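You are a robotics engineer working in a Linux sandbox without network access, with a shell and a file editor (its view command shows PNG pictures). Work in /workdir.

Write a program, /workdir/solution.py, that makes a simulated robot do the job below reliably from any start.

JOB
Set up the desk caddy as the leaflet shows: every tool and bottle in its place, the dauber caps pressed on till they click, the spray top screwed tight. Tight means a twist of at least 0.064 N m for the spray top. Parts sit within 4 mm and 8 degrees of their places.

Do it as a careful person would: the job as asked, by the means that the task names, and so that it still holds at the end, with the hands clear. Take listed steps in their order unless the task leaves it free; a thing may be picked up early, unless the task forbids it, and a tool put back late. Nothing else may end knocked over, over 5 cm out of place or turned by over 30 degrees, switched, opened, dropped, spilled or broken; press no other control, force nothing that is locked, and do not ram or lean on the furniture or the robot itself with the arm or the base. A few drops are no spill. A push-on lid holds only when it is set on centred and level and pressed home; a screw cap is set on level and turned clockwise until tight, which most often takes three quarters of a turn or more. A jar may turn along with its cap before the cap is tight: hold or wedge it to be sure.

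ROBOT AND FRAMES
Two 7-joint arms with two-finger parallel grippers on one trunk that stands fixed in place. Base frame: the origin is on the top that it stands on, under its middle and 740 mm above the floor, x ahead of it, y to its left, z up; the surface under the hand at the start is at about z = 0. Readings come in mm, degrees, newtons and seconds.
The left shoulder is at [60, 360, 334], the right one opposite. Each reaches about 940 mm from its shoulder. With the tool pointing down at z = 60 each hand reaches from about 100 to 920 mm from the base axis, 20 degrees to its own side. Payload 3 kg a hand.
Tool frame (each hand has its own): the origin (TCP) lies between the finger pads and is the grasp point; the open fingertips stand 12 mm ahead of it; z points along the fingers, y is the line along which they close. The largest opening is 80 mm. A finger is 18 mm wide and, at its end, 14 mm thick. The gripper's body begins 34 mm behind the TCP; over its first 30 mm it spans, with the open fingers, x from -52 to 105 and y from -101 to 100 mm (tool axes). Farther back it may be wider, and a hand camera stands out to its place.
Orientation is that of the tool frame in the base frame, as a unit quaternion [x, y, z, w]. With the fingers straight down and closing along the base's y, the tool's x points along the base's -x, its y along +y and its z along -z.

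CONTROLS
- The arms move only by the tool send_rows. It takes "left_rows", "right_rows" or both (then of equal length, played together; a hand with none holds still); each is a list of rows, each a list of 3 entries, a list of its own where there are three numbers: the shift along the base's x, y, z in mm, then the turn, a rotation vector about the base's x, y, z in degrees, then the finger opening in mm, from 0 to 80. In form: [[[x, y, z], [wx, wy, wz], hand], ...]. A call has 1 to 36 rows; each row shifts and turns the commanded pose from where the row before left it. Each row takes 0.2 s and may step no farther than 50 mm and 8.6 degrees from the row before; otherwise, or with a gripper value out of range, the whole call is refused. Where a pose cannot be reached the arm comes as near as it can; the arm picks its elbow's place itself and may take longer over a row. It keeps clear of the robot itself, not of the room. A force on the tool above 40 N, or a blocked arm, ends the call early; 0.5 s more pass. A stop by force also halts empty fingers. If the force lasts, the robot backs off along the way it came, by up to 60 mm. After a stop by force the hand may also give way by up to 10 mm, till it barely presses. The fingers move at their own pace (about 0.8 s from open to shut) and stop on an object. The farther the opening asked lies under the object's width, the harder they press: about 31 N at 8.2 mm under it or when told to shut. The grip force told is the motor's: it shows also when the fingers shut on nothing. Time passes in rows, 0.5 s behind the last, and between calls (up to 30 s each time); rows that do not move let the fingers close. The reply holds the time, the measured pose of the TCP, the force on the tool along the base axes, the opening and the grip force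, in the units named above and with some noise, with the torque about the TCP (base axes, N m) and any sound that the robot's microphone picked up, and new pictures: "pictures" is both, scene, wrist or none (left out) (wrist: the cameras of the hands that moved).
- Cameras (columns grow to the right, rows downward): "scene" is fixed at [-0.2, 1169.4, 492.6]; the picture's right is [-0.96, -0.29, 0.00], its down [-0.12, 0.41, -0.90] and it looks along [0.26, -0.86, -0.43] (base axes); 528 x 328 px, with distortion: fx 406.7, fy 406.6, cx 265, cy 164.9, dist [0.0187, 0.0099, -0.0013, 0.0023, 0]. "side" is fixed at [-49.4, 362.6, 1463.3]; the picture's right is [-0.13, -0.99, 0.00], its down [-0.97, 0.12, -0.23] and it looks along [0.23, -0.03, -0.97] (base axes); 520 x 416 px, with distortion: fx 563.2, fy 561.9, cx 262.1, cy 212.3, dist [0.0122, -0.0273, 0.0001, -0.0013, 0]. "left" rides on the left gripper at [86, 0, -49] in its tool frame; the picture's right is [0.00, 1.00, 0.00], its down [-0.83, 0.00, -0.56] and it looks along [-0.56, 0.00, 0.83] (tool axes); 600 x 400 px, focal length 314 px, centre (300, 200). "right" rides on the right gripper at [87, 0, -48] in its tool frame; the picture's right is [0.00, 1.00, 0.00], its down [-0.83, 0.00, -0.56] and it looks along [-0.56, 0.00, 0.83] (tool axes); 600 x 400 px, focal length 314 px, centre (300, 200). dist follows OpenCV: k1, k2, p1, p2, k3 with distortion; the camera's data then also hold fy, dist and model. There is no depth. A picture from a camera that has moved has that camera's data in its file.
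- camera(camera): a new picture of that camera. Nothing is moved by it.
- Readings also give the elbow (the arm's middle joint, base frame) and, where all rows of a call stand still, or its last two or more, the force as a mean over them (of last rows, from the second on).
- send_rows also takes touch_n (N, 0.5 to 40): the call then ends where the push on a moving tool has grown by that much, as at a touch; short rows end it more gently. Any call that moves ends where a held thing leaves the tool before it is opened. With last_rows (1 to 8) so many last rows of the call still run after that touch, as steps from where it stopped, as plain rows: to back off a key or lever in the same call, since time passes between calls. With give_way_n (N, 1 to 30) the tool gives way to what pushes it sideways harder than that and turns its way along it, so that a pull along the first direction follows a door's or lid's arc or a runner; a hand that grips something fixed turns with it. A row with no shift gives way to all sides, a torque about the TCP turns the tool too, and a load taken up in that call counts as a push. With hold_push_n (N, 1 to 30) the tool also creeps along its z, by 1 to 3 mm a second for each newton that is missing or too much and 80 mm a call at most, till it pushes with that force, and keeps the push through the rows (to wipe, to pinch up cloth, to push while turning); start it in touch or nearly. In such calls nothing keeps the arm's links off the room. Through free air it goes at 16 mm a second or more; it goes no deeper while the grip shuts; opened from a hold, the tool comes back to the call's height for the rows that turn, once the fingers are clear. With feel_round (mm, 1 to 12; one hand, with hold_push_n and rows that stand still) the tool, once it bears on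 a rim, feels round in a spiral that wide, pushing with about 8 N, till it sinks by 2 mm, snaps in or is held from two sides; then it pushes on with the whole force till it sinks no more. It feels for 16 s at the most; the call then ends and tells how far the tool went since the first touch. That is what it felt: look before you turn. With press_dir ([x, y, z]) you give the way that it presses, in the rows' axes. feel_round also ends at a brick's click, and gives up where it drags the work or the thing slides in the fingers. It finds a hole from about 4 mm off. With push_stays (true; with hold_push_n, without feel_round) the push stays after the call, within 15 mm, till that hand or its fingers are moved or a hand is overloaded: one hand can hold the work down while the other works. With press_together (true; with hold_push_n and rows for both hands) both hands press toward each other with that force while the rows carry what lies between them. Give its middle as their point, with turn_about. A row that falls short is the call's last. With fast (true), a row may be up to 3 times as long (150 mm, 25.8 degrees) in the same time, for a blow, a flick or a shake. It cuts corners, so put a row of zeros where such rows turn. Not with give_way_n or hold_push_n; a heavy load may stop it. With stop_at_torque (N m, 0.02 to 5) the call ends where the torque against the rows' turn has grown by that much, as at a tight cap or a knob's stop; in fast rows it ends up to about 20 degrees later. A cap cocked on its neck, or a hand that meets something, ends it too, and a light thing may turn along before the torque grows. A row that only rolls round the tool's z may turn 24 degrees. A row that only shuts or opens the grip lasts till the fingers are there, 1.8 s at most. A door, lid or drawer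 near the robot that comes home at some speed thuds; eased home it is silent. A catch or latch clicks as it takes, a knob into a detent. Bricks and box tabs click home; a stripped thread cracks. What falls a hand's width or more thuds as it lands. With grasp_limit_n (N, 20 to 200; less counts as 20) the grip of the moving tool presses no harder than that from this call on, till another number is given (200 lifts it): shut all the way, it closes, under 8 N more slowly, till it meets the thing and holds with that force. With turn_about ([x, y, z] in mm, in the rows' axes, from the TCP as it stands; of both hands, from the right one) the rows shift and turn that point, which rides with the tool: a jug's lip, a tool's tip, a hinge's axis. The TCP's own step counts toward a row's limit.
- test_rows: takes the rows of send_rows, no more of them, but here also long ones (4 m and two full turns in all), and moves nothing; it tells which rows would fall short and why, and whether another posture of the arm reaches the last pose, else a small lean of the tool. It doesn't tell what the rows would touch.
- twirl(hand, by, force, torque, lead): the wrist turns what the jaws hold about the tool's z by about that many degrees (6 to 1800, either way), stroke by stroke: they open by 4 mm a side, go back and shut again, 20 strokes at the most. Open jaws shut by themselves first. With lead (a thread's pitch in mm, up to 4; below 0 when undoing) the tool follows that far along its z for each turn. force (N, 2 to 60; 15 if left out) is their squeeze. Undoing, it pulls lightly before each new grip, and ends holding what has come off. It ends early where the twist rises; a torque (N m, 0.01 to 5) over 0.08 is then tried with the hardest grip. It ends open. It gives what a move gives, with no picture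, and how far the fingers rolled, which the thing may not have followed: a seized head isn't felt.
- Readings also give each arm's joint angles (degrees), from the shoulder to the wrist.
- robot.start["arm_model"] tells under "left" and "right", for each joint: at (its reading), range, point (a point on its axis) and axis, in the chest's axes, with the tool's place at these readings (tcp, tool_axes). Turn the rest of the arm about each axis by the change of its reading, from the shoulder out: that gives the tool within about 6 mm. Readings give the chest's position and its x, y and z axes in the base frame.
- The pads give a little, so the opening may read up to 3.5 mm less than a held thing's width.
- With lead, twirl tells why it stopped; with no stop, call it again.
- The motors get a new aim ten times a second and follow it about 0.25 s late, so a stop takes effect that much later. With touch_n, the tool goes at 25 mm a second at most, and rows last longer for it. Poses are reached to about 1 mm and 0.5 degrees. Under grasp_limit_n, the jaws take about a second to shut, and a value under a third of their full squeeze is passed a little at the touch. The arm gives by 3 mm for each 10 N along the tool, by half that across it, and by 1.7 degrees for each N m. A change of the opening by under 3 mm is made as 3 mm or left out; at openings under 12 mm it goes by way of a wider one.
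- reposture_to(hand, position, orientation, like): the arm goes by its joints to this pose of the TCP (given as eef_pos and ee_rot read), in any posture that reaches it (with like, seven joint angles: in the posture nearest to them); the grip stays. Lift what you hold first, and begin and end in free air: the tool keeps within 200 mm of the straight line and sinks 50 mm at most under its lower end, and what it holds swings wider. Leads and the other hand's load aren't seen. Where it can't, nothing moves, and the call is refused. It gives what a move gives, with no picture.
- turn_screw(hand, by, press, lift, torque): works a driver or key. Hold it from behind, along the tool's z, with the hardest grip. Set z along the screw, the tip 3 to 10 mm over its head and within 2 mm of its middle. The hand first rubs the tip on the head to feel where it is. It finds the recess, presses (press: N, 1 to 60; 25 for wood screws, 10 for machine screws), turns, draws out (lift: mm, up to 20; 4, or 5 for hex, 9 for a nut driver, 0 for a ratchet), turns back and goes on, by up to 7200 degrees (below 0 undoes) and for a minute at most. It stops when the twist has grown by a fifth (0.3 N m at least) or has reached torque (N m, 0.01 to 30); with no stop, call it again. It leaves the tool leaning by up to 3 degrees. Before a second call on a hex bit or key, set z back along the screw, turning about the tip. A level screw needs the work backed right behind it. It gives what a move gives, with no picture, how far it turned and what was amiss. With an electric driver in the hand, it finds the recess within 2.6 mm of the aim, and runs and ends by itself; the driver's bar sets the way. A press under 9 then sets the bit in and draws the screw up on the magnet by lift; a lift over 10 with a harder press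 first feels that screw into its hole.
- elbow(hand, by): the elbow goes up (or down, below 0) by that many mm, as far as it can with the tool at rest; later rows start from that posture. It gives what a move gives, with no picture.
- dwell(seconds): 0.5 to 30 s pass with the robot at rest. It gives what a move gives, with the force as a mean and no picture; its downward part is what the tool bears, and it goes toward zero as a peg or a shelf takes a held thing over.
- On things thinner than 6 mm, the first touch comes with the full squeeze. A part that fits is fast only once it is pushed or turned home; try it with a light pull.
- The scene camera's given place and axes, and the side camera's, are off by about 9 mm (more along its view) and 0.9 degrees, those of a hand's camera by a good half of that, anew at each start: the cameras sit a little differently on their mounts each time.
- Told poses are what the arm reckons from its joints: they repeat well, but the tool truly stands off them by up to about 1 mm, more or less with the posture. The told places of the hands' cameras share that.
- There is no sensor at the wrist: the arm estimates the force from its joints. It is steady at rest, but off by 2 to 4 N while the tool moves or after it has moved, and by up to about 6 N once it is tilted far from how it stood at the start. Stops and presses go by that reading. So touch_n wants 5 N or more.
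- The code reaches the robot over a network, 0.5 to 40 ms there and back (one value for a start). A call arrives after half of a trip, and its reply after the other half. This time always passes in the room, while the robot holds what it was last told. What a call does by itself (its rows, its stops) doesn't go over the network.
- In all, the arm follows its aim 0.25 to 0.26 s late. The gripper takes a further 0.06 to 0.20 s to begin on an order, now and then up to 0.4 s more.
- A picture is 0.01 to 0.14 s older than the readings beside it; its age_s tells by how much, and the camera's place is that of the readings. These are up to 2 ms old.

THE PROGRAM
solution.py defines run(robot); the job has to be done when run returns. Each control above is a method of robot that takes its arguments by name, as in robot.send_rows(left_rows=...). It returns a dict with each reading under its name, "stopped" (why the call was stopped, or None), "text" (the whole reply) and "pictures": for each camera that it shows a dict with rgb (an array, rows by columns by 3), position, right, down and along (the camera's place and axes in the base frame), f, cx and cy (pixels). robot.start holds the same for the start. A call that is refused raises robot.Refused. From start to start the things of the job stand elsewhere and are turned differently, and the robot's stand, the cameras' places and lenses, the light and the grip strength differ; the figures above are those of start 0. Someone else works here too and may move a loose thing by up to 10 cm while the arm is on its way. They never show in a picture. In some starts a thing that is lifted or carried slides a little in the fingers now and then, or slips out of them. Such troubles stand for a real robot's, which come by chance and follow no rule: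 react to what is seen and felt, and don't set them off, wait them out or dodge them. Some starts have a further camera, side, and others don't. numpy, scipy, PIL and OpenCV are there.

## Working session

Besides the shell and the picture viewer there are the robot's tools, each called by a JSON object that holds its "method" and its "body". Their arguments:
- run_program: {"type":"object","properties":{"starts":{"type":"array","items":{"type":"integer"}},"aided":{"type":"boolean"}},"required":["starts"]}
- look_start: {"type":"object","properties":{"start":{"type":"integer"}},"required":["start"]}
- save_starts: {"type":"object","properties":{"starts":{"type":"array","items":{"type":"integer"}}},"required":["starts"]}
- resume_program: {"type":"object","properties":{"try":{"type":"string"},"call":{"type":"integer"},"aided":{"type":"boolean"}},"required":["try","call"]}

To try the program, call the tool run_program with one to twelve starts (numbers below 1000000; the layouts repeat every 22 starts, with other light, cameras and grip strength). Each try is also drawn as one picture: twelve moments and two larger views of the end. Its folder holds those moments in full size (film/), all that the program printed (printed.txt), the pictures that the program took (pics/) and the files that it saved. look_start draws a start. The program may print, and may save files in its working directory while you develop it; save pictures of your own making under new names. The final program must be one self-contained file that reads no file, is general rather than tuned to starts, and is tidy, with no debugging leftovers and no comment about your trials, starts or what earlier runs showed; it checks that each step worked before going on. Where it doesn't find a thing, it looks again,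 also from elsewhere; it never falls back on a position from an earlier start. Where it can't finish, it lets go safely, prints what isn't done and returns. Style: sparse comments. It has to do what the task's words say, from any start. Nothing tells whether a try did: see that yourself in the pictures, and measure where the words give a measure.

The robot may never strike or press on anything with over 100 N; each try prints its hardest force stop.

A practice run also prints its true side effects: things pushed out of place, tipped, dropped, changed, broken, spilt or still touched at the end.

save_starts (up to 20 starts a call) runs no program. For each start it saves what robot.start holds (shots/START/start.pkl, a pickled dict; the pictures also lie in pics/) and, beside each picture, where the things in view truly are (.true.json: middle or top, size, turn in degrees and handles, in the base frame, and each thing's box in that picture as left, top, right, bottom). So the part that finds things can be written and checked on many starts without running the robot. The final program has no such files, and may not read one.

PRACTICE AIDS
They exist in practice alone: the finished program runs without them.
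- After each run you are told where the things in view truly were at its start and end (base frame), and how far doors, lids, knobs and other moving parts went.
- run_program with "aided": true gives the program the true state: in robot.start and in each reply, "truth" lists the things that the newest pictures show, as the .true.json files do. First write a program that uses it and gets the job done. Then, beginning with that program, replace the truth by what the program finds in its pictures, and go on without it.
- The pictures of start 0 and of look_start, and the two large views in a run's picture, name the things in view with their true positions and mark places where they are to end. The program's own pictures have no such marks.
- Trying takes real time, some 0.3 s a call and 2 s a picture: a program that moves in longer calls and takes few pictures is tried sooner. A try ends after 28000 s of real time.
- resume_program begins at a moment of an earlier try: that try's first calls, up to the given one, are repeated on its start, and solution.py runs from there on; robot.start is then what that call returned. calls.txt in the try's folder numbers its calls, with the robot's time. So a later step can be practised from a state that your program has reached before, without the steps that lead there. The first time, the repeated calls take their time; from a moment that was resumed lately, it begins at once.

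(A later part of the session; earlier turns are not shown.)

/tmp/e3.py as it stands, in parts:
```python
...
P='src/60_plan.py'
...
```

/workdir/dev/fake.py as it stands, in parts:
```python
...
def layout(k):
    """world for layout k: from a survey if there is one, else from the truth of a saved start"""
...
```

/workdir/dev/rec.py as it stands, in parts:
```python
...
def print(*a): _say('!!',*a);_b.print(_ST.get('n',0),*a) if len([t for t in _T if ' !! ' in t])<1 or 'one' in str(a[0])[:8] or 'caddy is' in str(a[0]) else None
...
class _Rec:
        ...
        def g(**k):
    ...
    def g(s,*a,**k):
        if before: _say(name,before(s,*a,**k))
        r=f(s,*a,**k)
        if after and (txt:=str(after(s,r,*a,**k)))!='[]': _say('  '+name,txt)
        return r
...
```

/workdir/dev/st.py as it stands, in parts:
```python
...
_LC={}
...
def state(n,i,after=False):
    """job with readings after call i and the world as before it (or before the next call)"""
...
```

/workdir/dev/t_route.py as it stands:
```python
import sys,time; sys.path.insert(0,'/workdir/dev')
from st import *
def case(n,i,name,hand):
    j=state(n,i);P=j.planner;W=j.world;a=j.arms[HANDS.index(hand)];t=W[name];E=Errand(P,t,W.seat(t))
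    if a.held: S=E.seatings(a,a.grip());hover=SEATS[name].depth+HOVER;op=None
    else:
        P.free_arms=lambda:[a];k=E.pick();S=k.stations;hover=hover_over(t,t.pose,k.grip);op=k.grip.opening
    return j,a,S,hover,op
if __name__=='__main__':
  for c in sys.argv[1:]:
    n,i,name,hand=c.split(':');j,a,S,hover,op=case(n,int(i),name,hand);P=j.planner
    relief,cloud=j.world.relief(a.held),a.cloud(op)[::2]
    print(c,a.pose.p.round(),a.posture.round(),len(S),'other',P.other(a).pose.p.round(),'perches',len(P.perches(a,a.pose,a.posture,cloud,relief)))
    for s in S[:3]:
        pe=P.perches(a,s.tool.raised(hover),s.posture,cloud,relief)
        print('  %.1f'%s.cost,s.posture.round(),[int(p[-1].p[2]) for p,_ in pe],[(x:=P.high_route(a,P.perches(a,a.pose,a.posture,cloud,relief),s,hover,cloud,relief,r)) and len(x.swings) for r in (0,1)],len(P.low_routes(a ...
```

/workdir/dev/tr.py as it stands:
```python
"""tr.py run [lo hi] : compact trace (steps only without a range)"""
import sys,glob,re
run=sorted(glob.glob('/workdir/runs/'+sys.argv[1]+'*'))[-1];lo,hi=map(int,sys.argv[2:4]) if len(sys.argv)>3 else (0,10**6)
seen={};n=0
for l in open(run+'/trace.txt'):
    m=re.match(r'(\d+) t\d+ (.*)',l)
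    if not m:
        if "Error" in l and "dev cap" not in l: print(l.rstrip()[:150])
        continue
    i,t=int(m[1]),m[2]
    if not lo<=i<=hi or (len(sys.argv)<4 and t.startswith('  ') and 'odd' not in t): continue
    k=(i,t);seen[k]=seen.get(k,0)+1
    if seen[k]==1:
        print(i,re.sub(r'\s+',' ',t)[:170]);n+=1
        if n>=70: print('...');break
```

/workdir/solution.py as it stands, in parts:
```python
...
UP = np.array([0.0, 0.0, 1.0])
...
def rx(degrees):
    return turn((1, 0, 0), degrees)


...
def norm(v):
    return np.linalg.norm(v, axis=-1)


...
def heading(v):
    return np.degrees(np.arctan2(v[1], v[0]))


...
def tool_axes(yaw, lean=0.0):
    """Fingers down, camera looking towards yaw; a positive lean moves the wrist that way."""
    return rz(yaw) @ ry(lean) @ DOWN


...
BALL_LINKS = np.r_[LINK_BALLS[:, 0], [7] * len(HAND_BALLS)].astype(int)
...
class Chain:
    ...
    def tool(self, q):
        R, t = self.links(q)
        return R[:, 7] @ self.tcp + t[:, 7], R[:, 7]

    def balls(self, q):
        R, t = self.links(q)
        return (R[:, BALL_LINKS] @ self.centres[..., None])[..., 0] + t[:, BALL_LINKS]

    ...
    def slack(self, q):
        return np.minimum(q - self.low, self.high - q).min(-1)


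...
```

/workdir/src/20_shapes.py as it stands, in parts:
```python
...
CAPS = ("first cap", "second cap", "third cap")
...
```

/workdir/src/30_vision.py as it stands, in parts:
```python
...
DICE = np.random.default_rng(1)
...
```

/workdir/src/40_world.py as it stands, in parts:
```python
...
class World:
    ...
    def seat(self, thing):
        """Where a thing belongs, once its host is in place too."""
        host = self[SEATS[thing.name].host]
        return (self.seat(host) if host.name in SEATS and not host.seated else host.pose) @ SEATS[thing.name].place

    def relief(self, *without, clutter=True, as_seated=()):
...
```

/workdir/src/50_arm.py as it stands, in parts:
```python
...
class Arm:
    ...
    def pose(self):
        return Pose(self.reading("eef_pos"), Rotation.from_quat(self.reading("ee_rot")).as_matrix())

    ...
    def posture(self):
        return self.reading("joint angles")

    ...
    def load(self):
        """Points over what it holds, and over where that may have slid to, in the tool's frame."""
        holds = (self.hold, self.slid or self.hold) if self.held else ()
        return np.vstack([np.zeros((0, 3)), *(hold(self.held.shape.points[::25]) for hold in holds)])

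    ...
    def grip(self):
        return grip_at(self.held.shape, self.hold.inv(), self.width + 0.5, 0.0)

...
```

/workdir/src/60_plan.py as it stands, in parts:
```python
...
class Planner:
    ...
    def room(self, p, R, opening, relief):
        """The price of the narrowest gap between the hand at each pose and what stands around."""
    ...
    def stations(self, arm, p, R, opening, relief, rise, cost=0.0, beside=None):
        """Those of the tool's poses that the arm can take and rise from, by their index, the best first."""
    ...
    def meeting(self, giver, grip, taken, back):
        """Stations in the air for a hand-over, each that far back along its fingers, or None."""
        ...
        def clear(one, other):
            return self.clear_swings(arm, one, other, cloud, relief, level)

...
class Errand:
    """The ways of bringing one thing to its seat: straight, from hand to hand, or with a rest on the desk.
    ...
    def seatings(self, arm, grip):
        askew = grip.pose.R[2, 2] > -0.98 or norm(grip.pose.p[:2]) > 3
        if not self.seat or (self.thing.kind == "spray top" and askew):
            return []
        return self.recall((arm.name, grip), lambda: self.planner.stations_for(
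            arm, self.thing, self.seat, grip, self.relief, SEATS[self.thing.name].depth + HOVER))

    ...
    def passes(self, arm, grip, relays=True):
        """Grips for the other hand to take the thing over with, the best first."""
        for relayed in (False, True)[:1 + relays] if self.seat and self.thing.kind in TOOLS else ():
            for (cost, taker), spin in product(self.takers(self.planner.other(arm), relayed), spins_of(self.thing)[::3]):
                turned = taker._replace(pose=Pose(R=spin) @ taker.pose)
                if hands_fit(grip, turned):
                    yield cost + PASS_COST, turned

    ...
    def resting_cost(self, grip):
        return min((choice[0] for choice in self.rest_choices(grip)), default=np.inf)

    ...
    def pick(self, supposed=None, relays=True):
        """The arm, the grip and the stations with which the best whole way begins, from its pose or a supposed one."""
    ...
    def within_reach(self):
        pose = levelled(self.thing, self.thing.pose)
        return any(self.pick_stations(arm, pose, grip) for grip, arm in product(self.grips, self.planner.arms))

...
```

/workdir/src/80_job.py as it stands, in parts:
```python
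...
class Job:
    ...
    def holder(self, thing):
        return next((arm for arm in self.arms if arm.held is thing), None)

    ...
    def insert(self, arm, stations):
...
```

```bash
cd /workdir && cat > dev/t_refu6.py <<'E'
import sys; sys.path.insert(0,'/workdir/dev')
from st import *
np.set_printoptions(suppress=True,precision=0,linewidth=200)
F=pickle.load(open('/tmp/F.pkl','rb'));j=state('034_start284',100);A={a.name:a for a in j.arms}
seen={}
for s in sorted(F,key=lambda s:(s['ref'],s['f']['ell'])):
    f=s['f']
    if (s['ref'] and f['ell']>5 and f['q6']<-1) or (not s['ref'] and f['ell']<4 and f['q6']>0): continue
    k=(s['n'],s['held'],s['ref']);seen[k]=seen.get(k,0)+1
    if seen[k]>2: continue
    print('R' if s['ref'] else 'ok',s['n'][-3:],s['i'],s['held'][:4],'ell%.0f dn%.0f tilt%.0f dev%.0f t%.1f'%(f['ell'],f['dn'],f['tilt'],f['dev'],s['t']),s['q'].astype(int).tolist(),s['like'].astype(int).tolist(),'' if s['ref'] else int(abs(s['end']-s['like']).max()))
E
OMP_NUM_THREADS=1 python dev/t_refu6.py | sed 's/, / /g'
```

```text
ok 281 227 thir ell0 dn0 tilt22 dev1 t1.3 [52 -51 30 155 146 -23 58] [44 -35 20 144 130 -6 32] 0
ok 282 267 dome ell0 dn0 tilt4 dev1 t1.7 [87 6 -126 162 -109 -2 25] [126 19 -159 165 -137 -17 20] 7
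ok 276 252 pink ell0 dn0 tilt24 dev1 t1.9 [-123 0 96 128 83 -6 -57] [-90 -15 53 134 50 11 -52] 3
ok 278 288 dome ell0 dn0 tilt31 dev4 t2.0 [-107 9 59 134 107 6 -49] [-117 15 81 138 155 -20 -62] 5
ok 276 251 pink ell0 dn0 tilt26 dev1 t1.9 [-146 12 128 122 114 -24 -60] [-118 -1 90 128 81 -6 -55] 5
ok 280 578 mop  ell0 dn0 tilt43 dev4 t2.0 [110 56 -138 143 -146 -25 -140] [90 26 -93 144 -107 7 -118] 1
ok 287 196 dome ell1 dn0 tilt18 dev2 t2.8 [140 6 -133 161 -109 -28 -105] [77 0 -96 155 -67 -19 -90] 3
ok 284 576 mop  ell1 dn0 tilt43 dev3 t2.1 [-43 -41 41 148 -113 -22 -121] [-12 -42 27 139 -93 -8 -103] 2
ok 285 333 thir ell1 dn0 tilt42 dev5 t2.1 [69 24 -145 136 -132 -31 -107] [58 28 -100 119 -104 17 -103] 1
ok 278 273 dome ell1 dn0 tilt51 dev6 t3.5 [-18 -8 -15 132 -67 5 -6] [-77 11 40 139 44 -8 -52] 4
ok 284 557 mop  ell1 dn0 tilt60 dev8 t2.0 [-69 -57 37 147 -145 -22 -149] [-29 -32 32 152 -113 -9 -124] 0
ok 287 197 dome ell3 dn0 tilt47 dev21 t4.8 [74 -1 -93 155 -66 -18 -92] [-55 0 10 109 12 61 -50] 21
ok 277 241 mist ell4 dn0 tilt29 dev6 t2.2 [59 10 5 128 71 63 46] [78 9 -5 128 9 71 3] 4
ok 286 637 spri ell4 dn0 tilt31 dev7 t2.4 [77 -20 -46 124 -13 55 -7] [42 10 15 116 -28 56 -13] 0
ok 285 187 firs ell4 dn0 tilt20 dev6 t3.2 [135 15 -63 130 14 108 2] [49 -6 0 141 -26 83 -26] 0
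ok 222 652 mop  ell4 dn0 tilt82 dev14 t2.9 [-36 -9 0 158 29 27 1] [-1 14 -4 127 53 97 65] 0
ok 282 376 mop  ell5 dn2 tilt115 dev15 t4.3 [-37 -36 -20 157 -153 37 -194] [-2 -18 -12 139 -65 91 -97] 1
ok 282 266 dome ell5 dn0 tilt32 dev7 t3.2 [43 -32 -41 135 -60 61 54] [92 5 -132 162 -108 -1 23] 6
ok 286 694 spra ell5 dn0 tilt65 dev7 t2.7 [82 28 -18 116 -25 65 15] [144 28 -88 128 2 33 59] 0
ok 284 673 rule ell6 dn0 tilt88 dev10 t3.0 [39 24 27 103 -49 50 26] [76 -12 13 135 -75 79 -58] 3
ok 282 345 deta ell7 dn0 tilt90 dev11 t3.0 [-33 -31 6 166 -13 36 -116] [-23 5 0 127 11 121 -171] 0
ok 280 623 rule ell7 dn0 tilt67 dev10 t3.1 [-16 -16 5 152 -19 38 -100] [26 -1 8 140 75 60 -74] 17
ok 280 652 rule ell9 dn0 tilt17 dev12 t3.2 [28 0 42 121 2 62 -78] [-21 35 104 113 -33 64 -183] 1
ok 230 247 spra ell11 dn0 tilt76 dev8 t4.1 [44 -10 37 147 3 94 -57] [15 9 41 122 -22 80 -201] 3
ok 284 476 glue ell12 dn0 tilt90 dev15 t3.3 [-13 -26 9 163 -40 39 -79] [9 5 1 131 22 99 -162] 2
ok 222 234 scru ell12 dn0 tilt0 dev6 t3.3 [-51 10 68 133 -12 28 -4] [41 -18 21 157 5 25 13] 0
ok 282 320 glue ell14 dn0 tilt90 dev18 t3.5 [-29 -32 -12 169 -57 29 -94] [-12 0 0 137 4 101 -176] 2
ok 280 197 seco ell14 dn0 tilt0 dev7 t3.4 [55 -28 0 163 -21 42 -93] [74 -3 1 135 6 62 19] 2
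ok 226 199 seco ell15 dn0 tilt9 dev12 t4.1 [10 -19 56 145 21 48 -144] [62 15 0 110 0 63 0] 2
ok 281 174 seco ell15 dn0 tilt18 dev8 t3.6 [106 28 -77 121 34 56 100] [67 31 -14 103 3 63 -21] 1
ok 281 175 seco ell16 dn0 tilt18 dev9 t3.6 [68 31 -15 103 4 63 -22] [28 34 47 85 -26 71 -144] 0
ok 286 927 mop  ell16 dn0 tilt32 dev178 t5.4 [-72 -34 3 140 17 70 11] [0 -24 41 142 -6 86 -189] 3
ok 277 279 scru ell17 dn0 tilt20 dev180 t3.9 [7 2 -1 127 -6 63 -20] [66 -25 -20 152 -25 18 -157] 0
ok 230 450 glue ell18 dn0 tilt90 dev11 t3.7 [-44 -27 9 163 -37 44 -72] [0 -6 0 145 0 100 -180] 3
ok 287 806 spra ell21 dn0 tilt77 dev173 t7.3 [32 10 9 124 60 48 62] [13 28 48 102 -34 90 -196] 1
ok 287 711 firs ell23 dn11 tilt1 dev13 t3.2 [91 -5 -24 139 -2 45 -65] [33 42 44 82 -30 67 -156] 0
ok 284 279 spra ell25 dn0 tilt77 dev173 t7.6 [41 29 15 101 56 25 89] [54 38 2 73 4 99 -168] 4
ok 285 334 thir ell29 dn0 tilt68 dev23 t4.1 [57 30 -100 119 -104 15 -102] [31 -15 -23 140 4 73 -87] 1
ok 281 438 mist ell30 dn0 tilt0 dev15 t4.3 [59 -1 4 132 0 63 -177] [24 27 49 110 -18 39 -23] 0
ok 282 453 crea ell69 dn0 tilt44 dev173 t6.7 [51 -16 4 152 -30 22 -150] [1 22 73 118 -53 20 107] 3
R 287 169 dome ell1 dn0 tilt38 dev10 t-280.9 [140 6 -133 161 -109 -28 -105] [43 -7 -63 139 -65 28 -146] 
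R 278 270 dome ell1 dn0 tilt34 dev5 t-592.5 [-18 -8 -14 132 -69 4 -4] [5 7 -61 142 -131 -24 22] 
R 278 436 mop  ell1 dn0 tilt42 dev3 t-862.4 [-114 -30 40 129 -143 -27 -12] [-99 -25 29 132 -99 -6 -15] 
R 281 285 thir ell1 dn0 tilt49 dev1 t-597.0 [43 -35 20 144 129 -6 33] [42 -30 23 148 98 7 3] 
R 285 291 thir ell1 dn0 tilt30 dev5 t-593.8 [69 24 -145 136 -132 -31 -107] [54 19 -102 117 -85 1 -124] 
R 281 231 thir ell2 dn0 tilt69 dev5 t-465.9 [43 -35 20 144 129 -6 33] [13 -13 40 140 131 2 -54] 
R 281 582 mop  ell2 dn0 tilt31 dev10 t-1208.0 [-36 -40 -24 141 142 -30 -159] [-26 -33 -14 137 88 15 -119] 
R 287 178 dome ell2 dn0 tilt27 dev4 t-291.8 [140 6 -133 161 -109 -28 -105] [65 1 -96 131 -68 7 -113] 
R 285 312 thir ell2 dn0 tilt52 dev5 t-643.0 [69 24 -145 136 -132 -31 -107] [22 0 -89 110 -86 -2 -100] 
R 276 194 pink ell2 dn1 tilt38 dev1 t-425.4 [-146 12 128 122 114 -24 -60] [-79 -6 56 128 62 11 -60] 
R 281 591 mop  ell2 dn1 tilt34 dev12 t-1216.8 [-36 -40 -24 141 142 -30 -159] [-60 -1 32 153 111 1 -75] 
R 276 197 pink ell2 dn2 tilt33 dev3 t-427.2 [-146 12 128 122 114 -24 -60] [-102 -5 71 128 67 14 -60] 
R 284 561 mop  ell2 dn0 tilt45 dev5 t-1064.8 [-29 -32 32 152 -112 -9 -125] [-51 11 68 141 -51 18 -133] 
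R 286 932 mop  ell2 dn0 tilt25 dev5 t-1853.9 [-14 -10 54 136 -23 82 -186] [-45 16 98 136 -24 82 -188] 
R 284 567 mop  ell3 dn0 tilt39 dev5 t-1068.7 [-43 -41 41 148 -113 -22 -121] [-54 -4 70 140 -61 8 -121] 
R 278 274 dome ell3 dn0 tilt43 dev6 t-599.8 [-75 10 37 139 40 -8 -48] [-118 15 81 139 155 -21 -92] 
R 278 397 mop  ell3 dn1 tilt49 dev17 t-828.5 [-114 -30 40 129 -143 -27 -12] [-93 -18 48 115 -89 35 -97] 
R 286 928 mop  ell5 dn5 tilt24 dev7 t-1850.2 [2 -23 38 142 -7 86 -187] [-36 10 91 139 -16 84 -189] 
R 280 225 thir ell13 dn0 tilt49 dev15 t-446.3 [28 0 39 139 -26 84 80] [-32 41 131 128 -30 82 59] 
R 280 228 thir ell23 dn0 tilt54 dev12 t-450.5 [25 -19 39 124 -21 106 59] [-24 11 112 128 -21 65 -42] 
R 282 373 mop  ell36 dn5 tilt109 dev178 t-849.7 [-26 -13 -36 161 -145 24 -200] [5 -5 0 134 -18 108 -16] 
R 226 174 firs ell39 dn0 tilt0 dev180 t-363.8 [88 10 2 130 12 51 36] [63 13 0 119 0 31 -179] 
```

```bash
cd /workdir && cat > dev/t_refu7.py <<'E'
import sys; sys.path.insert(0,'/workdir/dev')
from st import *
np.set_printoptions(suppress=True,precision=0,linewidth=200)
F=pickle.load(open('/tmp/F.pkl','rb'));j=state('034_start284',100);A={a.name:a for a in j.arms}
ang=lambda c:np.degrees(np.arccos(np.clip(c,-1,1)))
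for s in F:
    c=A[s['h']].chain;q=np.linspace(s['q'],s['like'],25);p,R=c.tool(q);b=c.balls(q);dn=ang(-R[:,2,2])
    s['f'].update(d0=dn[0],d1=dn[-1],dm=dn.max(),dd=dn[-1]-dn[0],dms=dn.max()-dn[0],x=b[...,0].max(),zg=p[-1,2],dz=p[-1,2]-p[0,2],L=norm(p[-1]-p[0]),zz=ang(R[:,:,2]@R[0,:,2]).max(),q6e=q[-1,5],q6s=q[0,5],
       rise=p[:,2].max()-p[[0,-1],2].max(),lowb=b[:,BALL_LINKS>=4,2].min(),lr=norm(p[-1]-p[0])/max(1,norm(np.diff(p,axis=0)).sum()),ends=c.slack(q[-1]),
       off=norm(p-np.linspace(p[0],p[-1],25)).max())
y=np.array([s['ref'] for s in F]);keys=list(F[0]['f']);X=np.array([[s['f'][k] for k in keys] for s in F])
from collections import Counter
cnt=Counter((s['n'],s['held'],s['ref']) for s in F);w=np.array([cnt[(s['n'],s['held'],s['ref'])]**-.7 for s in F]);w[y]/=2*w[y].sum();w[~y]/=2*w[~y].sum()
def stump(m):
    r=[]
    for i,k in enumerate(keys):
        x=X[m,i];r.append(max((w[m][((x>t)==sg)==y[m]].sum()/w[m].sum(),k,round(float(t),1),sg) for t in x for sg in (True,False)))
    return sorted(r)[::-1][:5]
print(stump(np.ones(len(y),bool)))
m=X[:,keys.index('q6')]<0;print(m.sum(),y[m].sum(),stump(m));print(stump(~m))
for s in F:
    if s['f']['q6']<0 and not s['ref']: print('ok',{k:int(s['f'][k]) for k in 'd0 d1 dm zg dz L x zz'.split()})
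seen=Counter()
for s in sorted(F,key=lambda s:s['f']['ell']):
    seen[s['n'],s['ref']]+=1
    if s['ref'] and s['f']['ell']<5 and seen[s['n'],s['ref']]<3: print('R ',{k:int(s['f'][k]) for k in 'd0 d1 dm zg dz L x zz'.split()})
E
OMP_NUM_THREADS=1 python dev/t_refu7.py | sed "s/'//g;s/np.float64//g"
```

```text
[((0.8648128837104739), q6, -6.6, False), ((0.8300236418952814), dn, 0.1, True), ((0.8149319630701657), q6s, -6.5, False), ((0.7714708030800742), zell, 2.8, True), ((0.7663817894898947), dq5, 57.9, True)]
209 195 [((0.9642804230822444), ell, 1.4, True), ((0.9603318283595714), dq, 49.1, True), ((0.9401008304529068), dq5, 39.4, True), ((0.9374466320548878), zmn, 5.6, True), ((0.937179623064128), dq6, 18.0, True)]
[((0.9035582680982963), dq5, 3.5, False), ((0.8993384915053144), ell, 30.1, True), ((0.8795868857172028), dn, 1.8, True), ((0.8753672346464292), ty, 45.8, True), ((0.8753672346464292), sl, 66.9, True)]
ok {d0: 53, d1: 52, dm: 54, zg: 365, dz: -54, L: 78, x: 545, zz: 1}
ok {d0: 52, d1: 46, dm: 52, zg: 405, dz: 39, L: 48, x: 543, zz: 6}
ok {d0: 54, d1: 38, dm: 54, zg: 225, dz: -194, L: 266, x: 586, zz: 16}
ok {d0: 44, d1: 20, dm: 44, zg: 170, dz: -46, L: 190, x: 399, zz: 24}
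ok {d0: 60, d1: 50, dm: 60, zg: 200, dz: -220, L: 265, x: 564, zz: 11}
ok {d0: 62, d1: 67, dm: 67, zg: 466, dz: 45, L: 138, x: 339, zz: 8}
ok {d0: 36, d1: 20, dm: 36, zg: 118, dz: -301, L: 359, x: 565, zz: 16}
ok {d0: 20, d1: 20, dm: 20, zg: 170, dz: 51, L: 91, x: 384, zz: 10}
ok {d0: 62, d1: 51, dm: 62, zg: 324, dz: -95, L: 273, x: 472, zz: 38}
ok {d0: 51, d1: 76, dm: 76, zg: 551, dz: 191, L: 247, x: 482, zz: 29}
ok {d0: 76, d1: 60, dm: 76, zg: 360, dz: -191, L: 326, x: 461, zz: 17}
ok {d0: 39, d1: 82, dm: 82, zg: 455, dz: 95, L: 317, x: 637, zz: 42}
ok {d0: 25, d1: 36, dm: 36, zg: 207, dz: 36, L: 273, x: 541, zz: 29}
ok {d0: 36, d1: 15, dm: 36, zg: 420, dz: 212, L: 446, x: 607, zz: 34}
R  {d0: 25, d1: 35, dm: 35, zg: 264, dz: 93, L: 455, x: 625, zz: 53}
R  {d0: 54, d1: 19, dm: 54, zg: 170, dz: -246, L: 340, x: 583, zz: 35}
R  {d0: 49, d1: 67, dm: 67, zg: 486, dz: 65, L: 110, x: 381, zz: 18}
R  {d0: 67, d1: 59, dm: 67, zg: 420, dz: -47, L: 73, x: 340, zz: 15}
R  {d0: 39, d1: 69, dm: 69, zg: 472, dz: 111, L: 324, x: 624, zz: 29}
R  {d0: 67, d1: 51, dm: 67, zg: 305, dz: -161, L: 180, x: 402, zz: 15}
R  {d0: 25, d1: 46, dm: 46, zg: 327, dz: 156, L: 549, x: 628, zz: 59}
R  {d0: 39, d1: 69, dm: 69, zg: 529, dz: 168, L: 288, x: 438, zz: 30}
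R  {d0: 53, d1: 48, dm: 55, zg: 390, dz: -29, L: 112, x: 607, zz: 19}
R  {d0: 53, d1: 47, dm: 55, zg: 370, dz: -50, L: 79, x: 571, zz: 16}
R  {d0: 51, d1: 22, dm: 51, zg: 200, dz: -124, L: 168, x: 611, zz: 28}
R  {d0: 43, d1: 33, dm: 44, zg: 223, dz: -53, L: 138, x: 461, zz: 12}
R  {d0: 51, d1: 39, dm: 51, zg: 270, dz: -89, L: 166, x: 604, zz: 12}
```

```bash
cd /workdir && for a in "280 590 660" "284 630 690" "283 520 570"; do set -- $a; echo == $1; python dev/tr.py 034_start$1 $2 $3 | grep -v "sight\|feel\|travel" | cut -c1-150; done
```

```text
== 280
596  hold [-0.2 -0.9 0.8] [0.1 0.1 0.2] like 0.80 wit2 w 11.4 
596  aim [ -0.6 -2.4 -96.5] [-0.3 0.2 -0. ] False
599  push [301.8 75.1 102.2] Fz1 Tz0.01 stopped in row 10 (left hand): it sank and bears again, or is held from two sides; the commanded pose is now t
602 take creaser left s60 b-75 y90 c13.3 at [431.5 482. 16.5] y166.4 t90
608  hold [0. 0. 0.] [0. 0. 0.] like 0.94 own w 17.2 
608 !! creaser: there is nowhere to put it
608 abandon creaser
611 take ruler left s80 b-75 y90 c14.5 at [346.1 503. 15.5] y166.4 t90
620  hold [0. 0. 0.] [0. 0. 0.] like 0.86 own w 21.3 
620 hand_over ruler left s80 b-75 y90 -> s134 b15 y90
633  hold [-0.1 -1.1 -0.1] [-0.1 -0.1 0.2] like 0.79 wit2 w 21.3 
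641 insert ruler right s135 b15 y90 c0.5
== 284
640  hold [-0.7 0.2 -0.1] [-0.2 -0.3 0. ] like 0.78 wit2 w 11.3 
640  aim [ -0.1 -0.5 -96. ] [ 0.1 -0.4 -0. ] False
644 take creaser left s60 b-75 y90 c13.0 at [419.1 500.2 16.5] y164.4 t90
650  hold [0. 0. 0.] [0. 0. 0.] like 0.82 own w 17.2 
650 !! creaser: there is nowhere to put it
650 abandon creaser
653 take ruler right s134 b75 y-90 c8.9 at [334.5 524. 15.5] y164.4 t90
669  hold [0. 0. 0.] [0. 0. 0.] like 0.74 own w 21.1 
669 insert ruler right s134 b75 y-90 c0.7
== 283
524 !! ruler: the right hand finds no way there
524 hand_over ruler right s133 b30 y0 -> s60 b-90 y-90
535  hold [-0.1 -0.6 1. ] [ 0.1 -0.2 -0. ] like 0.66 wit2 w 3.0 
543 !! ruler: there is nowhere to put it
543 abandon ruler
546 inspect 
557 !! spray top: no hand gets at it
557 seek cup
```

```bash
cd /workdir && cat > /tmp/a.py <<'E'
import sys; sys.path.insert(0,'/workdir/dev')
from st import *
for n,i,name in (('034_start280',608,'creaser'),('034_start283',543,'ruler')):
    j=state(n,i,True);W=j.world;t=W[name];a=j.holder(t);E=Errand(j.planner,t,W.seat(t));g=a.grip()
    print(n,a.name,g.pose.p.round(1),g.pose.R.round(2).tolist(),g.opening,len(E.seatings(a,g)),'rest',E.resting_cost(g))
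    ps=list(islice(E.passes(a,g),40));print(len(ps))
    for c,tk in ps[:14]: print('  %.1f'%c,tk.pose.p.round(),tk.pose.R[:,2].round(2),tk.pose.R[:,0].round(2),'dot %.2f'%(tk.pose.R[:,2]@g.pose.R[:,2]),[j.planner.meeting(a,g,tk,120) is not None for _ in range(2)])
E
OMP_NUM_THREADS=1 python /tmp/a.py; python dev/tr.py 034_start283 470 545 | grep -v "sight\|feel" | cut -c1-150
```

```text
034_start280 left [ 0.   0.3 60.3] [[-0.0, -1.0, 0.0], [-0.26, 0.0, 0.97], [-0.97, -0.0, -0.26]] 28 0 rest inf
2
  11.5 [  0.   0. 106.] [ 0.  0. -1.] [-0. -1.  0.] dot 0.26 [False, False]
  12.1 [  0.   0. 104.] [ 0.  0. -1.] [-0. -1.  0.] dot 0.26 [False, False]
034_start283 left [ 0.   4.1 59.6] [[0.0, 1.0, -0.0], [0.0, -0.0, -1.0], [-1.0, 0.0, -0.0]] 32 0 rest inf
40
  22.2 [  0.   0. 134.] [-0.9  0.  -0.5] [-0.5  0.   0.9] dot 0.00 [True, True]
  22.6 [  0.   0. 134.] [-0.8  0.  -0.6] [-0.6  0.   0.8] dot 0.00 [True, True]
  23.0 [  3.   0. 136.] [-0.9  0.  -0.5] [-0.5  0.   0.9] dot 0.00 [True, True]
  23.3 [  0.   0. 134.] [-0.5  0.  -0.9] [ 0.9 -0.  -0.5] dot 0.00 [True, True]
  23.3 [  0.   0. 134.] [-0.5  0.  -0.9] [-0.9  0.   0.5] dot 0.00 [True, True]
  23.7 [  3.   0. 122.] [-0.9  0.  -0.5] [-0.5  0.   0.9] dot 0.00 [True, True]
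  23.7 [  0.   0. 120.] [-0.8  0.  -0.6] [-0.6  0.   0.8] dot 0.00 [True, True]
  23.8 [  7.   0. 124.] [-0.9  0.  -0.5] [-0.5  0.   0.9] dot 0.00 [True, True]
  23.9 [  3.   0. 136.] [-0.8  0.  -0.6] [-0.6  0.   0.8] dot 0.00 [True, True]
  23.9 [  4.   0. 135.] [-1.   0.  -0.3] [-0.3  0.   1. ] dot 0.00 [True, True]
  23.9 [  0.   0. 134.] [-0.7  0.  -0.7] [ 0.7 -0.  -0.7] dot 0.00 [True, True]
  23.9 [  0.   0. 134.] [-0.7  0.  -0.7] [-0.7  0.   0.7] dot 0.00 [True, True]
  24.4 [  2.  -0. 137.] [-0.5  0.  -0.9] [ 0.9 -0.  -0.5] dot 0.00 [True, True]
  24.4 [  2.   0. 137.] [-0.5  0.  -0.9] [-0.9  0.   0.5] dot 0.00 [True, True]
470  hold [-1.6 0.3 -0.2] [0. 0.4 0.2] like 0.81 wit2 w 20.7 
478 insert ruler right s134 b-30 y-180 c12.8
480  travel left [203. 754. 380.] c0.0 q[-56, -25, -13, 136, -6, 68, 5]
481 !! ruler: the right hand finds no way there
481 hand_over ruler right s134 b-30 y-180 -> s80 b-90 y0
484  travel right [410. -33. 293.] c0.0 q[25, -6, -2, 145, 83, 71, -79]
486  travel left [412. 205. 258.] c0.0 q[9, 6, -11, 136, 52, 99, -95]
489  hold [0.1 0.9 0.9] [0.1 0. 0.7] like 0.90 wit2 w 3.0 
497 hand_over ruler left s80 b-90 y0 -> s134 b30 y0
503  travel right [ 203. -754. 380.] c0.0 q[-69, -25, -1, 137, 0, 68, 1]
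505  travel left [506. 209. 280.] c0.0 q[10, -8, -8, 144, 68, 61, -134]
507  travel right [508. -27. 308.] c0.0 q[-32, -2, 56, 135, 88, 56, 47]
510  hold [0. 0. 0.] [-0. -0. -0.] like 0.00 wit2 w 3.0 
518 insert ruler right s133 b30 y0 c13.6
523  travel left [204. 755. 380.] c0.0 q[-69, -24, -1, 136, 0, 68, 0]
524 !! ruler: the right hand finds no way there
524 hand_over ruler right s133 b30 y0 -> s60 b-90 y-90
527  travel right [510. 62. 359.] c0.0 q[-11, 24, 54, 96, 11, 75, 31]
532  travel left [466. 245. 234.] c0.0 q[-7, -3, -1, 149, 74, 74, -154]
535  hold [-0.1 -0.6 1. ] [ 0.1 -0.2 -0. ] like 0.66 wit2 w 3.0 
543 !! ruler: there is nowhere to put it
543 abandon ruler
```

```bash
cd /workdir && OMP_NUM_THREADS=1 python dev/t_route.py "034_start283:480:ruler:right" "034_start283:523:ruler:right"; python dev/tr.py 034_start283 | cut -c1-130 | sed -n 1,70p
```

```text
034_start283:480:ruler:right [452. -23. 256.] [ 26.  -4.   7. 142.  77.  40.  -4.] 1 other [203. 754. 380.] perches 4
  12.8 [ 50.  78.  55.  52. -56.  42.  -3.] [188] [None, None] 0
034_start283:523:ruler:right [509.  37. 278.] [-26.  14.  61. 129.  88.  39.  44.] 1 other [204. 755. 380.] perches 4
  13.6 [  47.   86.   71.   49.  -75.   49. -180.] [186] [None, None] 0
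63 take divider left s68 b-30 y0 c3.0 at [459.5 384.7 4. ] y-91.4 t0
69 insert divider left s68 b-30 y-180 c0.8
90 take black dauber left s55 b15 y0 c3.7 at [271.8 61.2 0. ] y0.0 t0
96 insert black dauber left s54 b15 y-90 c2.9
103 take teal dauber right s55 b-15 y0 c1.9 at [324.9 140.4 0. ] y0.0 t0
116 !! teal dauber: it slipped out of the right hand
119 seek teal dauber
125 take teal dauber right s55 b-15 y0 c1.2 at [328.8 136.5 0. ] y-0.0 t0
131 insert teal dauber right s54 b-15 y-225 c0.3
138 take pink dauber right s55 b0 y0 c1.3 at [435.3 129.8 0. ] y0.0 t0
144 insert pink dauber right s54 b-0 y-255 c1.3
151 take first cap right s17 b30 y0 c6.0 at [186.2 121.3 0. ] y0.0 t0
160 insert first cap right s17 b30 y45 c3.3
167 press first cap
176  odd {'right hand out of reach, approached as far as the arm can': 'row 3 (row 3: the arm is stretched; short by 0.0 mm and 0.
180 take second cap right s18 b-23 y0 c10.4 at [159.7 243.4 0. ] y-0.0 t0
192 insert second cap right s18 b-22 y-210 c3.1
199 press second cap
205  odd {'heard': 'snap'}
208 take third cap right s18 b0 y0 c6.0 at [153.9 -19.9 0. ] y0.0 t0
209 refused reposture_to it found no way there; nothing moved
217 insert third cap right s17 b0 y-165 c3.3
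227 press third cap
232  odd {'heard': 'snap'}
236 take spritz bottle right s80 b-15 y0 c5.6 at [287.9 252.8 0. ] y-0.0 t0
242 insert spritz bottle right s80 b-15 y-210 c4.0
254 take mister right s76 b-15 y0 c4.0 at [609.8 157.4 0. ] y-0.0 t0
255 refused reposture_to it found no way there; nothing moved
267 insert mister right s76 b-15 y30 c2.8
275 take scrubber left s48 b60 y0 c11.3 at [638.8 269.8 0. ] y0.0 t0
293 insert scrubber left s48 b60 y-150 c2.1
300 !! spray top: no hand gets at it
301 take dome brush left s41 b-30 y0 c3.4 at [488.4 221.5 0. ] y-0.0 t0
310 insert dome brush left s40 b-30 y-195 c0.7
317 seek cup
353 !! cup: the cup is nowhere to be seen
353 take creaser left s42 b-90 y90 c24.3 at [322.1 787. 16.5] y171.6 t90
359 hand_over creaser left s42 b-90 y90 -> s106 b38 y0
379 insert creaser right s106 b38 y0 c4.8
388 refused reposture_to it found no way there; nothing moved
402 take ruler left s60 b-90 y90 c28.5 at [235. 800.1 15.5] y171.6 t90
416 hand_over ruler left s61 b-90 y90 -> s134 b60 y0
435 insert ruler right s134 b60 y0 c13.0
438 !! ruler: the right hand finds no way there
438 hand_over ruler right s134 b60 y0 -> s60 b-90 y90
453 hand_over ruler left s60 b-90 y90 -> s134 b-30 y-180
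478 insert ruler right s134 b-30 y-180 c12.8
481 !! ruler: the right hand finds no way there
481 hand_over ruler right s134 b-30 y-180 -> s80 b-90 y0
497 hand_over ruler left s80 b-90 y0 -> s134 b30 y0
518 insert ruler right s133 b30 y0 c13.6
524 !! ruler: the right hand finds no way there
524 hand_over ruler right s133 b30 y0 -> s60 b-90 y-90
543 !! ruler: there is nowhere to put it
543 abandon ruler
546 inspect 
557 !! spray top: no hand gets at it
557 seek cup
593 take cup left s62 b-15 y0 c4.0 at [483.1 540. -0. ] y2.1 t0
599 insert cup left s62 b-15 y-0 c2.4
606 seek cup
612 take glue pen left s90 b-60 y0 c7.0 at [279.5 792.7 19.6] y171.6 t90
618 insert glue pen left s90 b-60 y-90 c0.0
638 take detail brush left s90 b-60 y0 c9.4 at [366.5 778.6 18.8] y171.5 t90
644 insert detail brush left s91 b-60 y-90 c1.0
664 take mop brush left s90 b-60 y0 c12.0 at [190.3 804.9 20. ] y171.8 t90
674 insert mop brush left s90 b-60 y-90 c3.7
698 seek ruler
707 !! ruler: no hand gets at it
707 inspect 
```

```bash
cd /workdir && ls runs/034_start283* | head -20; cat dev/top.py | head -30; cat dev/t_plan.py; cat dev/fake.py
```

```text
calls.txt
film
film.png
log.pkl
pics
printed.txt
solution.py
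trace.txt
"""top.py cols run[:i] ...: relief maps, x up, y to the left"""
import sys; sys.path.insert(0,'/workdir/dev')
from st import *
import st
def topmap(W,sc=1.0):
    H=W.relief().widened[0];K=W.relief(clutter=False).widened[0]
    im=np.dstack([np.clip(K*2.2+(K>0)*70,0,255)]*3).astype(np.uint8);im[(H>K+1)]=(0,60,130)
    (x0,y0),(x1,y1)=cells(np.array([-100.,-620])),cells(np.array([760.,820]))
    im=np.ascontiguousarray(im[x0:x1,y0:y1][::-1,::-1])
    for t in W.things.values():
        if t.pose is not None and not t.seated and t.name not in('leaflet','holder','rack'):
            x,y=cells(t.centre);cv2.putText(im,t.name[:3],(int(y1-y)-10,int(x1-x)),0,.38,(0,255,255),1)
    return cv2.resize(im,None,fx=sc,fy=sc,interpolation=cv2.INTER_AREA)
if __name__=='__main__':
    ims=[]
    for a in sys.argv[2:]:
        n,_,i=a.partition(':');L=logof(n)
        i=int(i) if i else next(i for i,x in enumerate(L) if x.get('world') and x['world']['things']['divider'][0])
        ims.append(topmap(state(n,i).world));st._LC.clear()
    mosaic(ims,'/workdir/view/a.png',int(sys.argv[1]),1,sys.argv[2:])
import sys; sys.path.insert(0,'/workdir/dev')
from fake import *
for k in ([int(a) for a in sys.argv[1].split(',')] if sys.argv[1]!='all' else range(22)):
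    W,arms,P=layout(k);out=[];t0=time.time()
    for n in ORDER:
        th=W[n];seat=seat_of(W,n)
        if th.pose is not None:
            E=Errand(P,th,seat);c,arm,g,st=E.pick()
            if arm is None: out.append(f'{n}:NONE[{E.within_reach()},{len(E.takers(arms[0]))},{len(E.takers(arms[1]))}]')
            elif c>9:
                d=E.seating_cost(arm,g);way='d' if abs(g.cost+.7+st[0].cost+d-c)<.01 else 'rest' if abs(g.cost+.7+st[0].cost+E.resting_cost(g)-c)<.01 else 'pass'
                out.append(f'{n[:5]}:{arm.name[0]} {way} {c:.0f}'+(f' ({gd(g)} p{st[0].cost:.0f} d{d:.0f})' if len(sys.argv)>2 else ''))
        th.pose=seat
    print(k,W['caddy'].pose.p[:2].round(),'%.0fs'%(time.time()-t0),' | '.join(out),flush=True)
from v import *
from hl import MODEL
class FakeRobot:
    class Refused(Exception): pass
    start={'arm_model':MODEL,'chest position':[0,0,334.]}
def setq(arm,q):
    p,R=arm.chain.tool(q[None]);arm.readings.update({arm.name+'_eef_pos':p[0],arm.name+'_ee_rot':Rotation.from_matrix(R[0]).as_quat(),arm.name+'_joint angles':q,arm.name+'_width':80})
def layout(k):
    """world for layout k: from a survey if there is one, else from the truth of a saved start"""
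    rd={};arms=[Arm(h,FakeRobot,rd) for h in HANDS]
    for a in arms: setq(a,a.berth.posture)
    W=World([a.chain.shoulder for a in arms]);W.clutter[:]=0
    run=[r for r in SURV if int(r[-2:])%22==k]
    if run:
        for n,a in pickle.load(open(run[0]+'/found2.pkl','rb')).items(): W[n].pose=Pose(*a)
        W.clutter=np.kron(pickle.load(open(run[0]+'/clutter.pkl','rb')),np.ones((5,5),np.float32));W.clutter[:180]=0
    else:
        import json
        T={}
        for s in (k,k+22):
            for f in glob.glob(f'/workdir/shots/{s}/**/*.true.json',recursive=True):
                d=json.load(open(f));d=d['things'] if isinstance(d,dict) else d
                T.update(truth_poses({'truth':[{**t,'centre':t.get('centre',t.get('middle'))} for t in d if 'yaw' in t]}))
        for n,q in T.items(): W['first cap' if n=='cap' else n].pose=q
        n=[n for n in STANDS['rack'] if n in T][0];W['rack'].pose=(T[n]@STANDS['rack'][n].inv()).at_height(0)
        for n,o in STANDS['rack'].items(): W[n].pose=W['rack'].pose@o
        if 'divider' in T: W['holder'].pose=T['divider'].at_height(0)
        W['leaflet'].pose=Pose((548,T['caddy'].p[1]+10,0),rz(-90)@rx(-30))
    W.wall=W['leaflet'].pose(W['leaflet'].shape.corners)[:,0].max()
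    return W,arms,Planner(W,arms)
def seat_of(W,n): return W.seat(W[n])
ORDER=tuple(SEATS)
def gd(g): 
    a=-g.pose.R[:,2];return 's%.0f b%.0f y%.0f'%(g.pose.p[2],np.degrees(np.arccos(a[2]))*(-1 if g.pose.R[2,0]<0 else 1),heading(g.pose.R[:,1])-90)
```

```bash
cd /workdir && OMP_NUM_THREADS=1 python dev/top.py 2 034_start283:300 034_start282:245 034_start278:249 034_start281:200 
```

```text
(no output)
```

View /workdir/view/a.png

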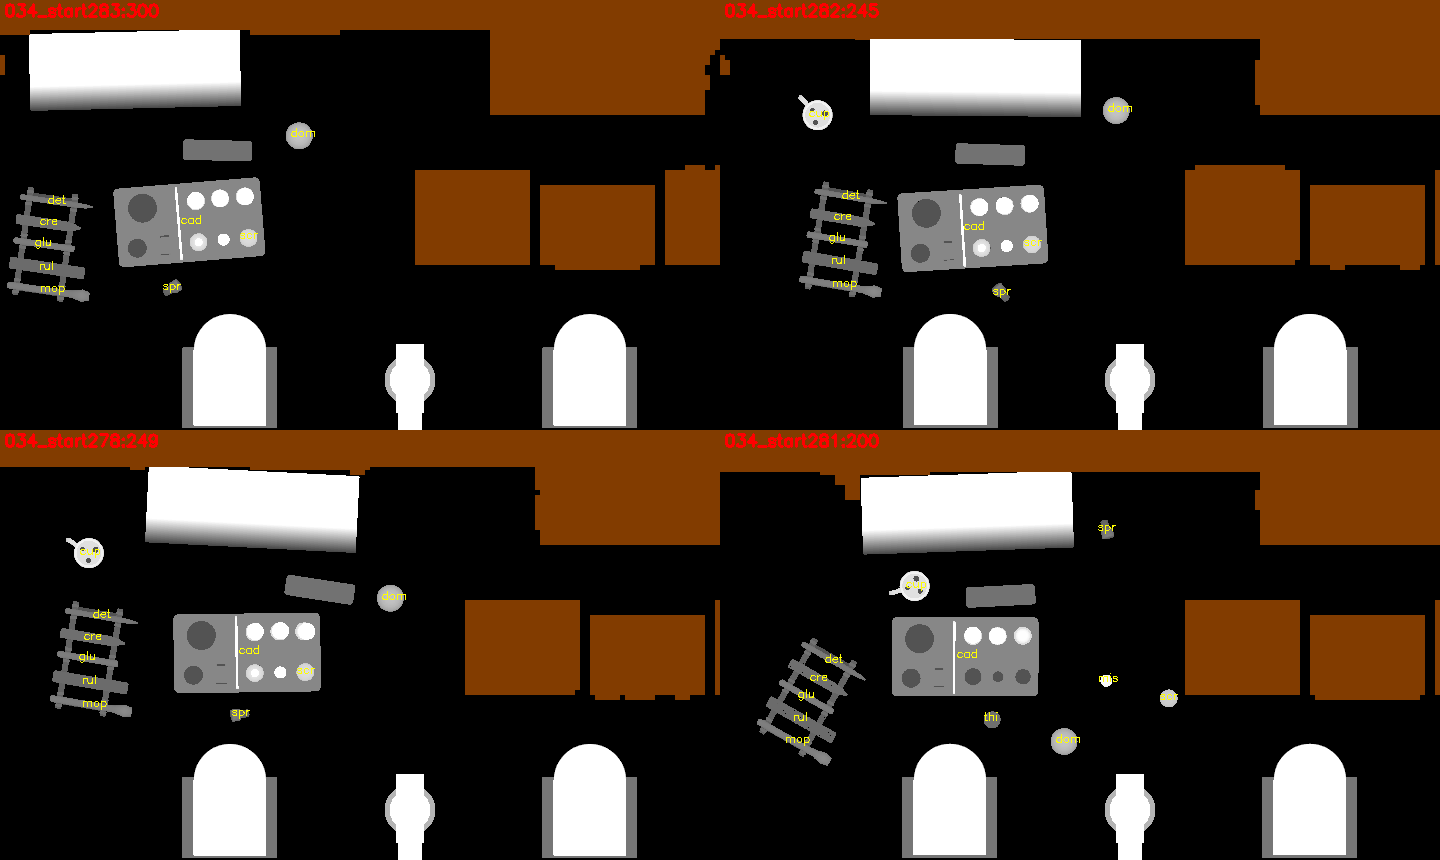

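```bash
cd /workdir && cat > /tmp/a.py <<'E'
import sys; sys.path.insert(0,'/workdir/dev')
from st import *
import st
np.set_printoptions(suppress=True,precision=0,linewidth=200)
for n,i,name in (('034_start278',249,'spray top'),('034_start282',245,'spray top'),('034_start283',300,'spray top'),('034_start281',200,'third cap')):
  for i in (62,i):
    j=state(n,i,True);W=j.world;t=W[name];P=j.planner
    if t.pose is None: print(n,i,'none');continue
    E=Errand(P,t,W.seat(t));k=E.pick()
    print(n,i,t.centre,heading(t.pose.R[:,2]).round(),'reach',E.within_reach(),'pick %.1f'%k.cost,k.arm and (k.arm.name,k.stations[0].posture))
    yaw,lean,side=(v.ravel() for v in np.meshgrid(np.arange(0,360,15.),np.arange(-60,61,7.5),(0,)))
    R=tool_axes(yaw,lean);p=t.centre*(1,1,0)+UP*(13+abs(lean)/15)[:,None]
    rel=W.relief(t);rm=P.room(p,R,46,rel)
    print('   room ok',np.isfinite(rm).sum())
    for a in j.arms:
        S=P.stations(a,p,R,46,rel,30)
        print('   ',a.name,len(S),[(int(yaw[k]),int(lean[k]),round(s.cost,1),int(s.posture[4])) for k,s in list(S.items())[:7]])
  st._LC.clear()
E
OMP_NUM_THREADS=1 python /tmp/a.py | sed 's/np.float64//g'
```

```text
034_start278 62 [191. 340.  11.] -81.0 reach False pick inf None
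   room ok 3
    left 0 []
    right 0 []
034_start278 249 [191. 340.  11.] -81.0 reach False pick inf None
   room ok 0
    left 0 []
    right 0 []
034_start282 62 none
034_start282 245 [174. 257.  11.] -139.0 reach False pick inf None
   room ok 1
    left 0 []
    right 0 []
034_start283 62 none
034_start283 300 [182. 476.  11.] 121.0 reach False pick inf None
   room ok 2
    left 2 [(195, 0, (6.3), 154), (210, 0, (8.2), 154)]
    right 0 []
034_start281 62 none
034_start281 200 [180. 276.  10.] 0.0 reach True pick 13.0 ('left', array([ 24.,  26.,  35., 165., 120., -17.,  58.]))
   room ok 1
    left 0 []
    right 0 []
```

```bash
cd /workdir && cat > dev/t_pinch.py <<'E'
import sys; sys.path.insert(0,'/workdir/dev')
from fake import *
import st
np.set_printoptions(suppress=True,precision=0,linewidth=200)
def pinches(P,t,N=4000):
    W=P.world;u=DICE.uniform(-1,1,(N,5));R=tool_axes(180*u[:,0],60*u[:,1])@rx(12*u[:,2])
    top=t.pose(t.shape.corners)[:,2].max()
    tip=t.centre*(1,1,0)+UP*(top*.55*(u[:,3:4]+1)/2)+R[:,:,0]*8*u[:,4:5]
    p=tip-R[:,:,2]*9
    pts=t.pose(t.shape.points[::20]);y=np.einsum('nkj,nj->nk',pts-p[:,None],R[:,:,1]);op=2*abs(y).max(1)+8
    rel=W.relief(t);out=[]
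    for a in P.arms:
        S=[]
        for o in range(24,60,8):
            k=np.flatnonzero((op<=o)&(op>o-8))
            if len(k): S+=[(round(s.cost,1),int(180*u[k[i],0]),int(60*u[k[i],1]),int(12*u[k[i],2]),int(s.tool.p[2]),int(s.posture[4])) for i,s in P.stations(a,p[k],R[k],o,rel,30).items()]
        print('   ',a.name,len(S),str(sorted(S)[:4]).replace('np.float64',''))
for n,i,name in (('034_start278',249,'spray top'),('034_start282',245,'spray top'),('034_start283',300,'spray top'),('034_start281',200,'third cap')):
    j=st.state(n,i,True);W=j.world;t=W[name];print(n,t.centre);pinches(j.planner,t)
    for x in W.things.values():
        if x.seated: x.pose=None
    pinches(j.planner,t);st._LC.clear()
for k,name in ((1,'first cap'),(4,'first cap'),(4,'spray top'),(8,'spray top'),(19,'scrubber')):
    W,arms,P=layout(k)
    for nm in ([name] if 'cap' not in name else CAPS):
        t=W[nm]
        if t.pose is not None and not Errand(P,t).within_reach(): print(k,nm,t.centre);pinches(P,t)
E
time OMP_NUM_THREADS=1 python dev/t_pinch.py
```

```text
034_start278 [191. 340.  11.]
    left 0 []
    right 0 []
    left 9 [((6.0), 170, -11, 5, 22, -118), ((7.3), 163, -11, 7, 23, -120), ((7.6), -175, -14, -3, 18, -118), ((8.5), 153, -15, 4, 20, -119)]
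    right 4 [((13.2), 143, -15, -4, 21, -50), ((14.6), -175, -14, -3, 18, -29), ((19.6), 178, -17, -2, 22, -46), ((19.8), 175, -18, 0, 22, -47)]
034_start282 [174. 257.  11.]
    left 2 [((7.5), 0, 9, -6, 18, 114), ((9.3), 7, 6, -8, 22, 115)]
    right 1 [((11.9), 1, 15, -10, 24, 21)]
    left 71 [((3.7), 150, -10, 1, 20, -119), ((4.2), 160, -10, 3, 19, -116), ((4.6), -1, 7, -11, 22, 120), ((4.6), 152, -11, -4, 20, -120)]
    right 61 [((7.6), 150, -10, 1, 20, 10), ((8.3), 151, -14, 6, 21, 15), ((8.4), 160, -10, 3, 19, 11), ((8.8), 108, -12, 1, 20, 6)]
034_start283 [182. 476.  11.]
    left 37 [((4.5), -162, -7, -7, 22, -121), ((5.3), 5, 2, 10, 20, -125), ((5.6), 10, 9, 9, 20, -123), ((6.1), 1, -6, 10, 22, -134)]
    right 0 []
    left 150 [((3.8), -171, -4, -1, 16, -129), ((4.0), -146, 0, -7, 20, -140), ((4.4), -129, -10, 6, 20, 122), ((4.5), -167, -13, -1, 20, 124)]
    right 0 []
034_start281 [180. 276.  10.]
    left 8 [((7.5), 11, 16, 2, 19, 119), ((8.8), 8, 17, 0, 18, 118), ((8.9), -176, -8, 1, 17, -121), ((9.1), 5, 15, -2, 18, 119)]
    right 2 [((16.4), 122, -16, 0, 19, 13), ((16.6), 127, -14, 4, 17, 10)]
    left 14 [((6.2), 163, -10, 1, 18, -114), ((6.7), 146, -13, -1, 15, -119), ((7.1), 11, 17, 0, 19, 119), ((7.2), -172, -8, 4, 18, -118)]
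    right 10 [((10.6), 163, -10, 1, 18, 10), ((10.9), 162, -2, 4, 17, 1), ((11.4), 146, -13, -1, 15, 14), ((11.8), 129, -14, 4, 18, 10)]
4 third cap [ 341. -154.   10.]
    left 0 []
    right 0 []
4 spray top [190. 201.  11.]
    left 39 [((6.7), -119, -2, 2, 21, -138), ((6.9), 78, -2, 4, 21, -143), ((7.0), 99, 0, 6, 21, -146), ((7.0), 129, 1, 6, 17, -141)]
    right 33 [((5.0), 99, 0, 6, 21, -7), ((5.0), 120, 3, 3, 16, -6), ((5.0), 129, 1, 6, 17, -7), ((6.0), 94, 1, 8, 19, -11)]
8 spray top [460. -39.  11.]
    left 63 [((1.0), -130, -2, 0, 16, 3), ((1.0), -52, 0, -2, 15, -3), ((1.0), -45, 0, 0, 15, 0), ((1.0), 52, 0, 4, 20, 0)]
    right 63 [((1.0), -52, 0, -2, 15, 1), ((1.0), -45, 0, 0, 15, 0), ((1.0), 52, 0, 4, 20, -7), ((1.0), 56, -2, 0, 22, 3)]
19 scrubber [639. 270.  31.]
    left 0 []
    right 0 []
real	0m9.772s
user	0m9.099s
sys	0m0.480s
```

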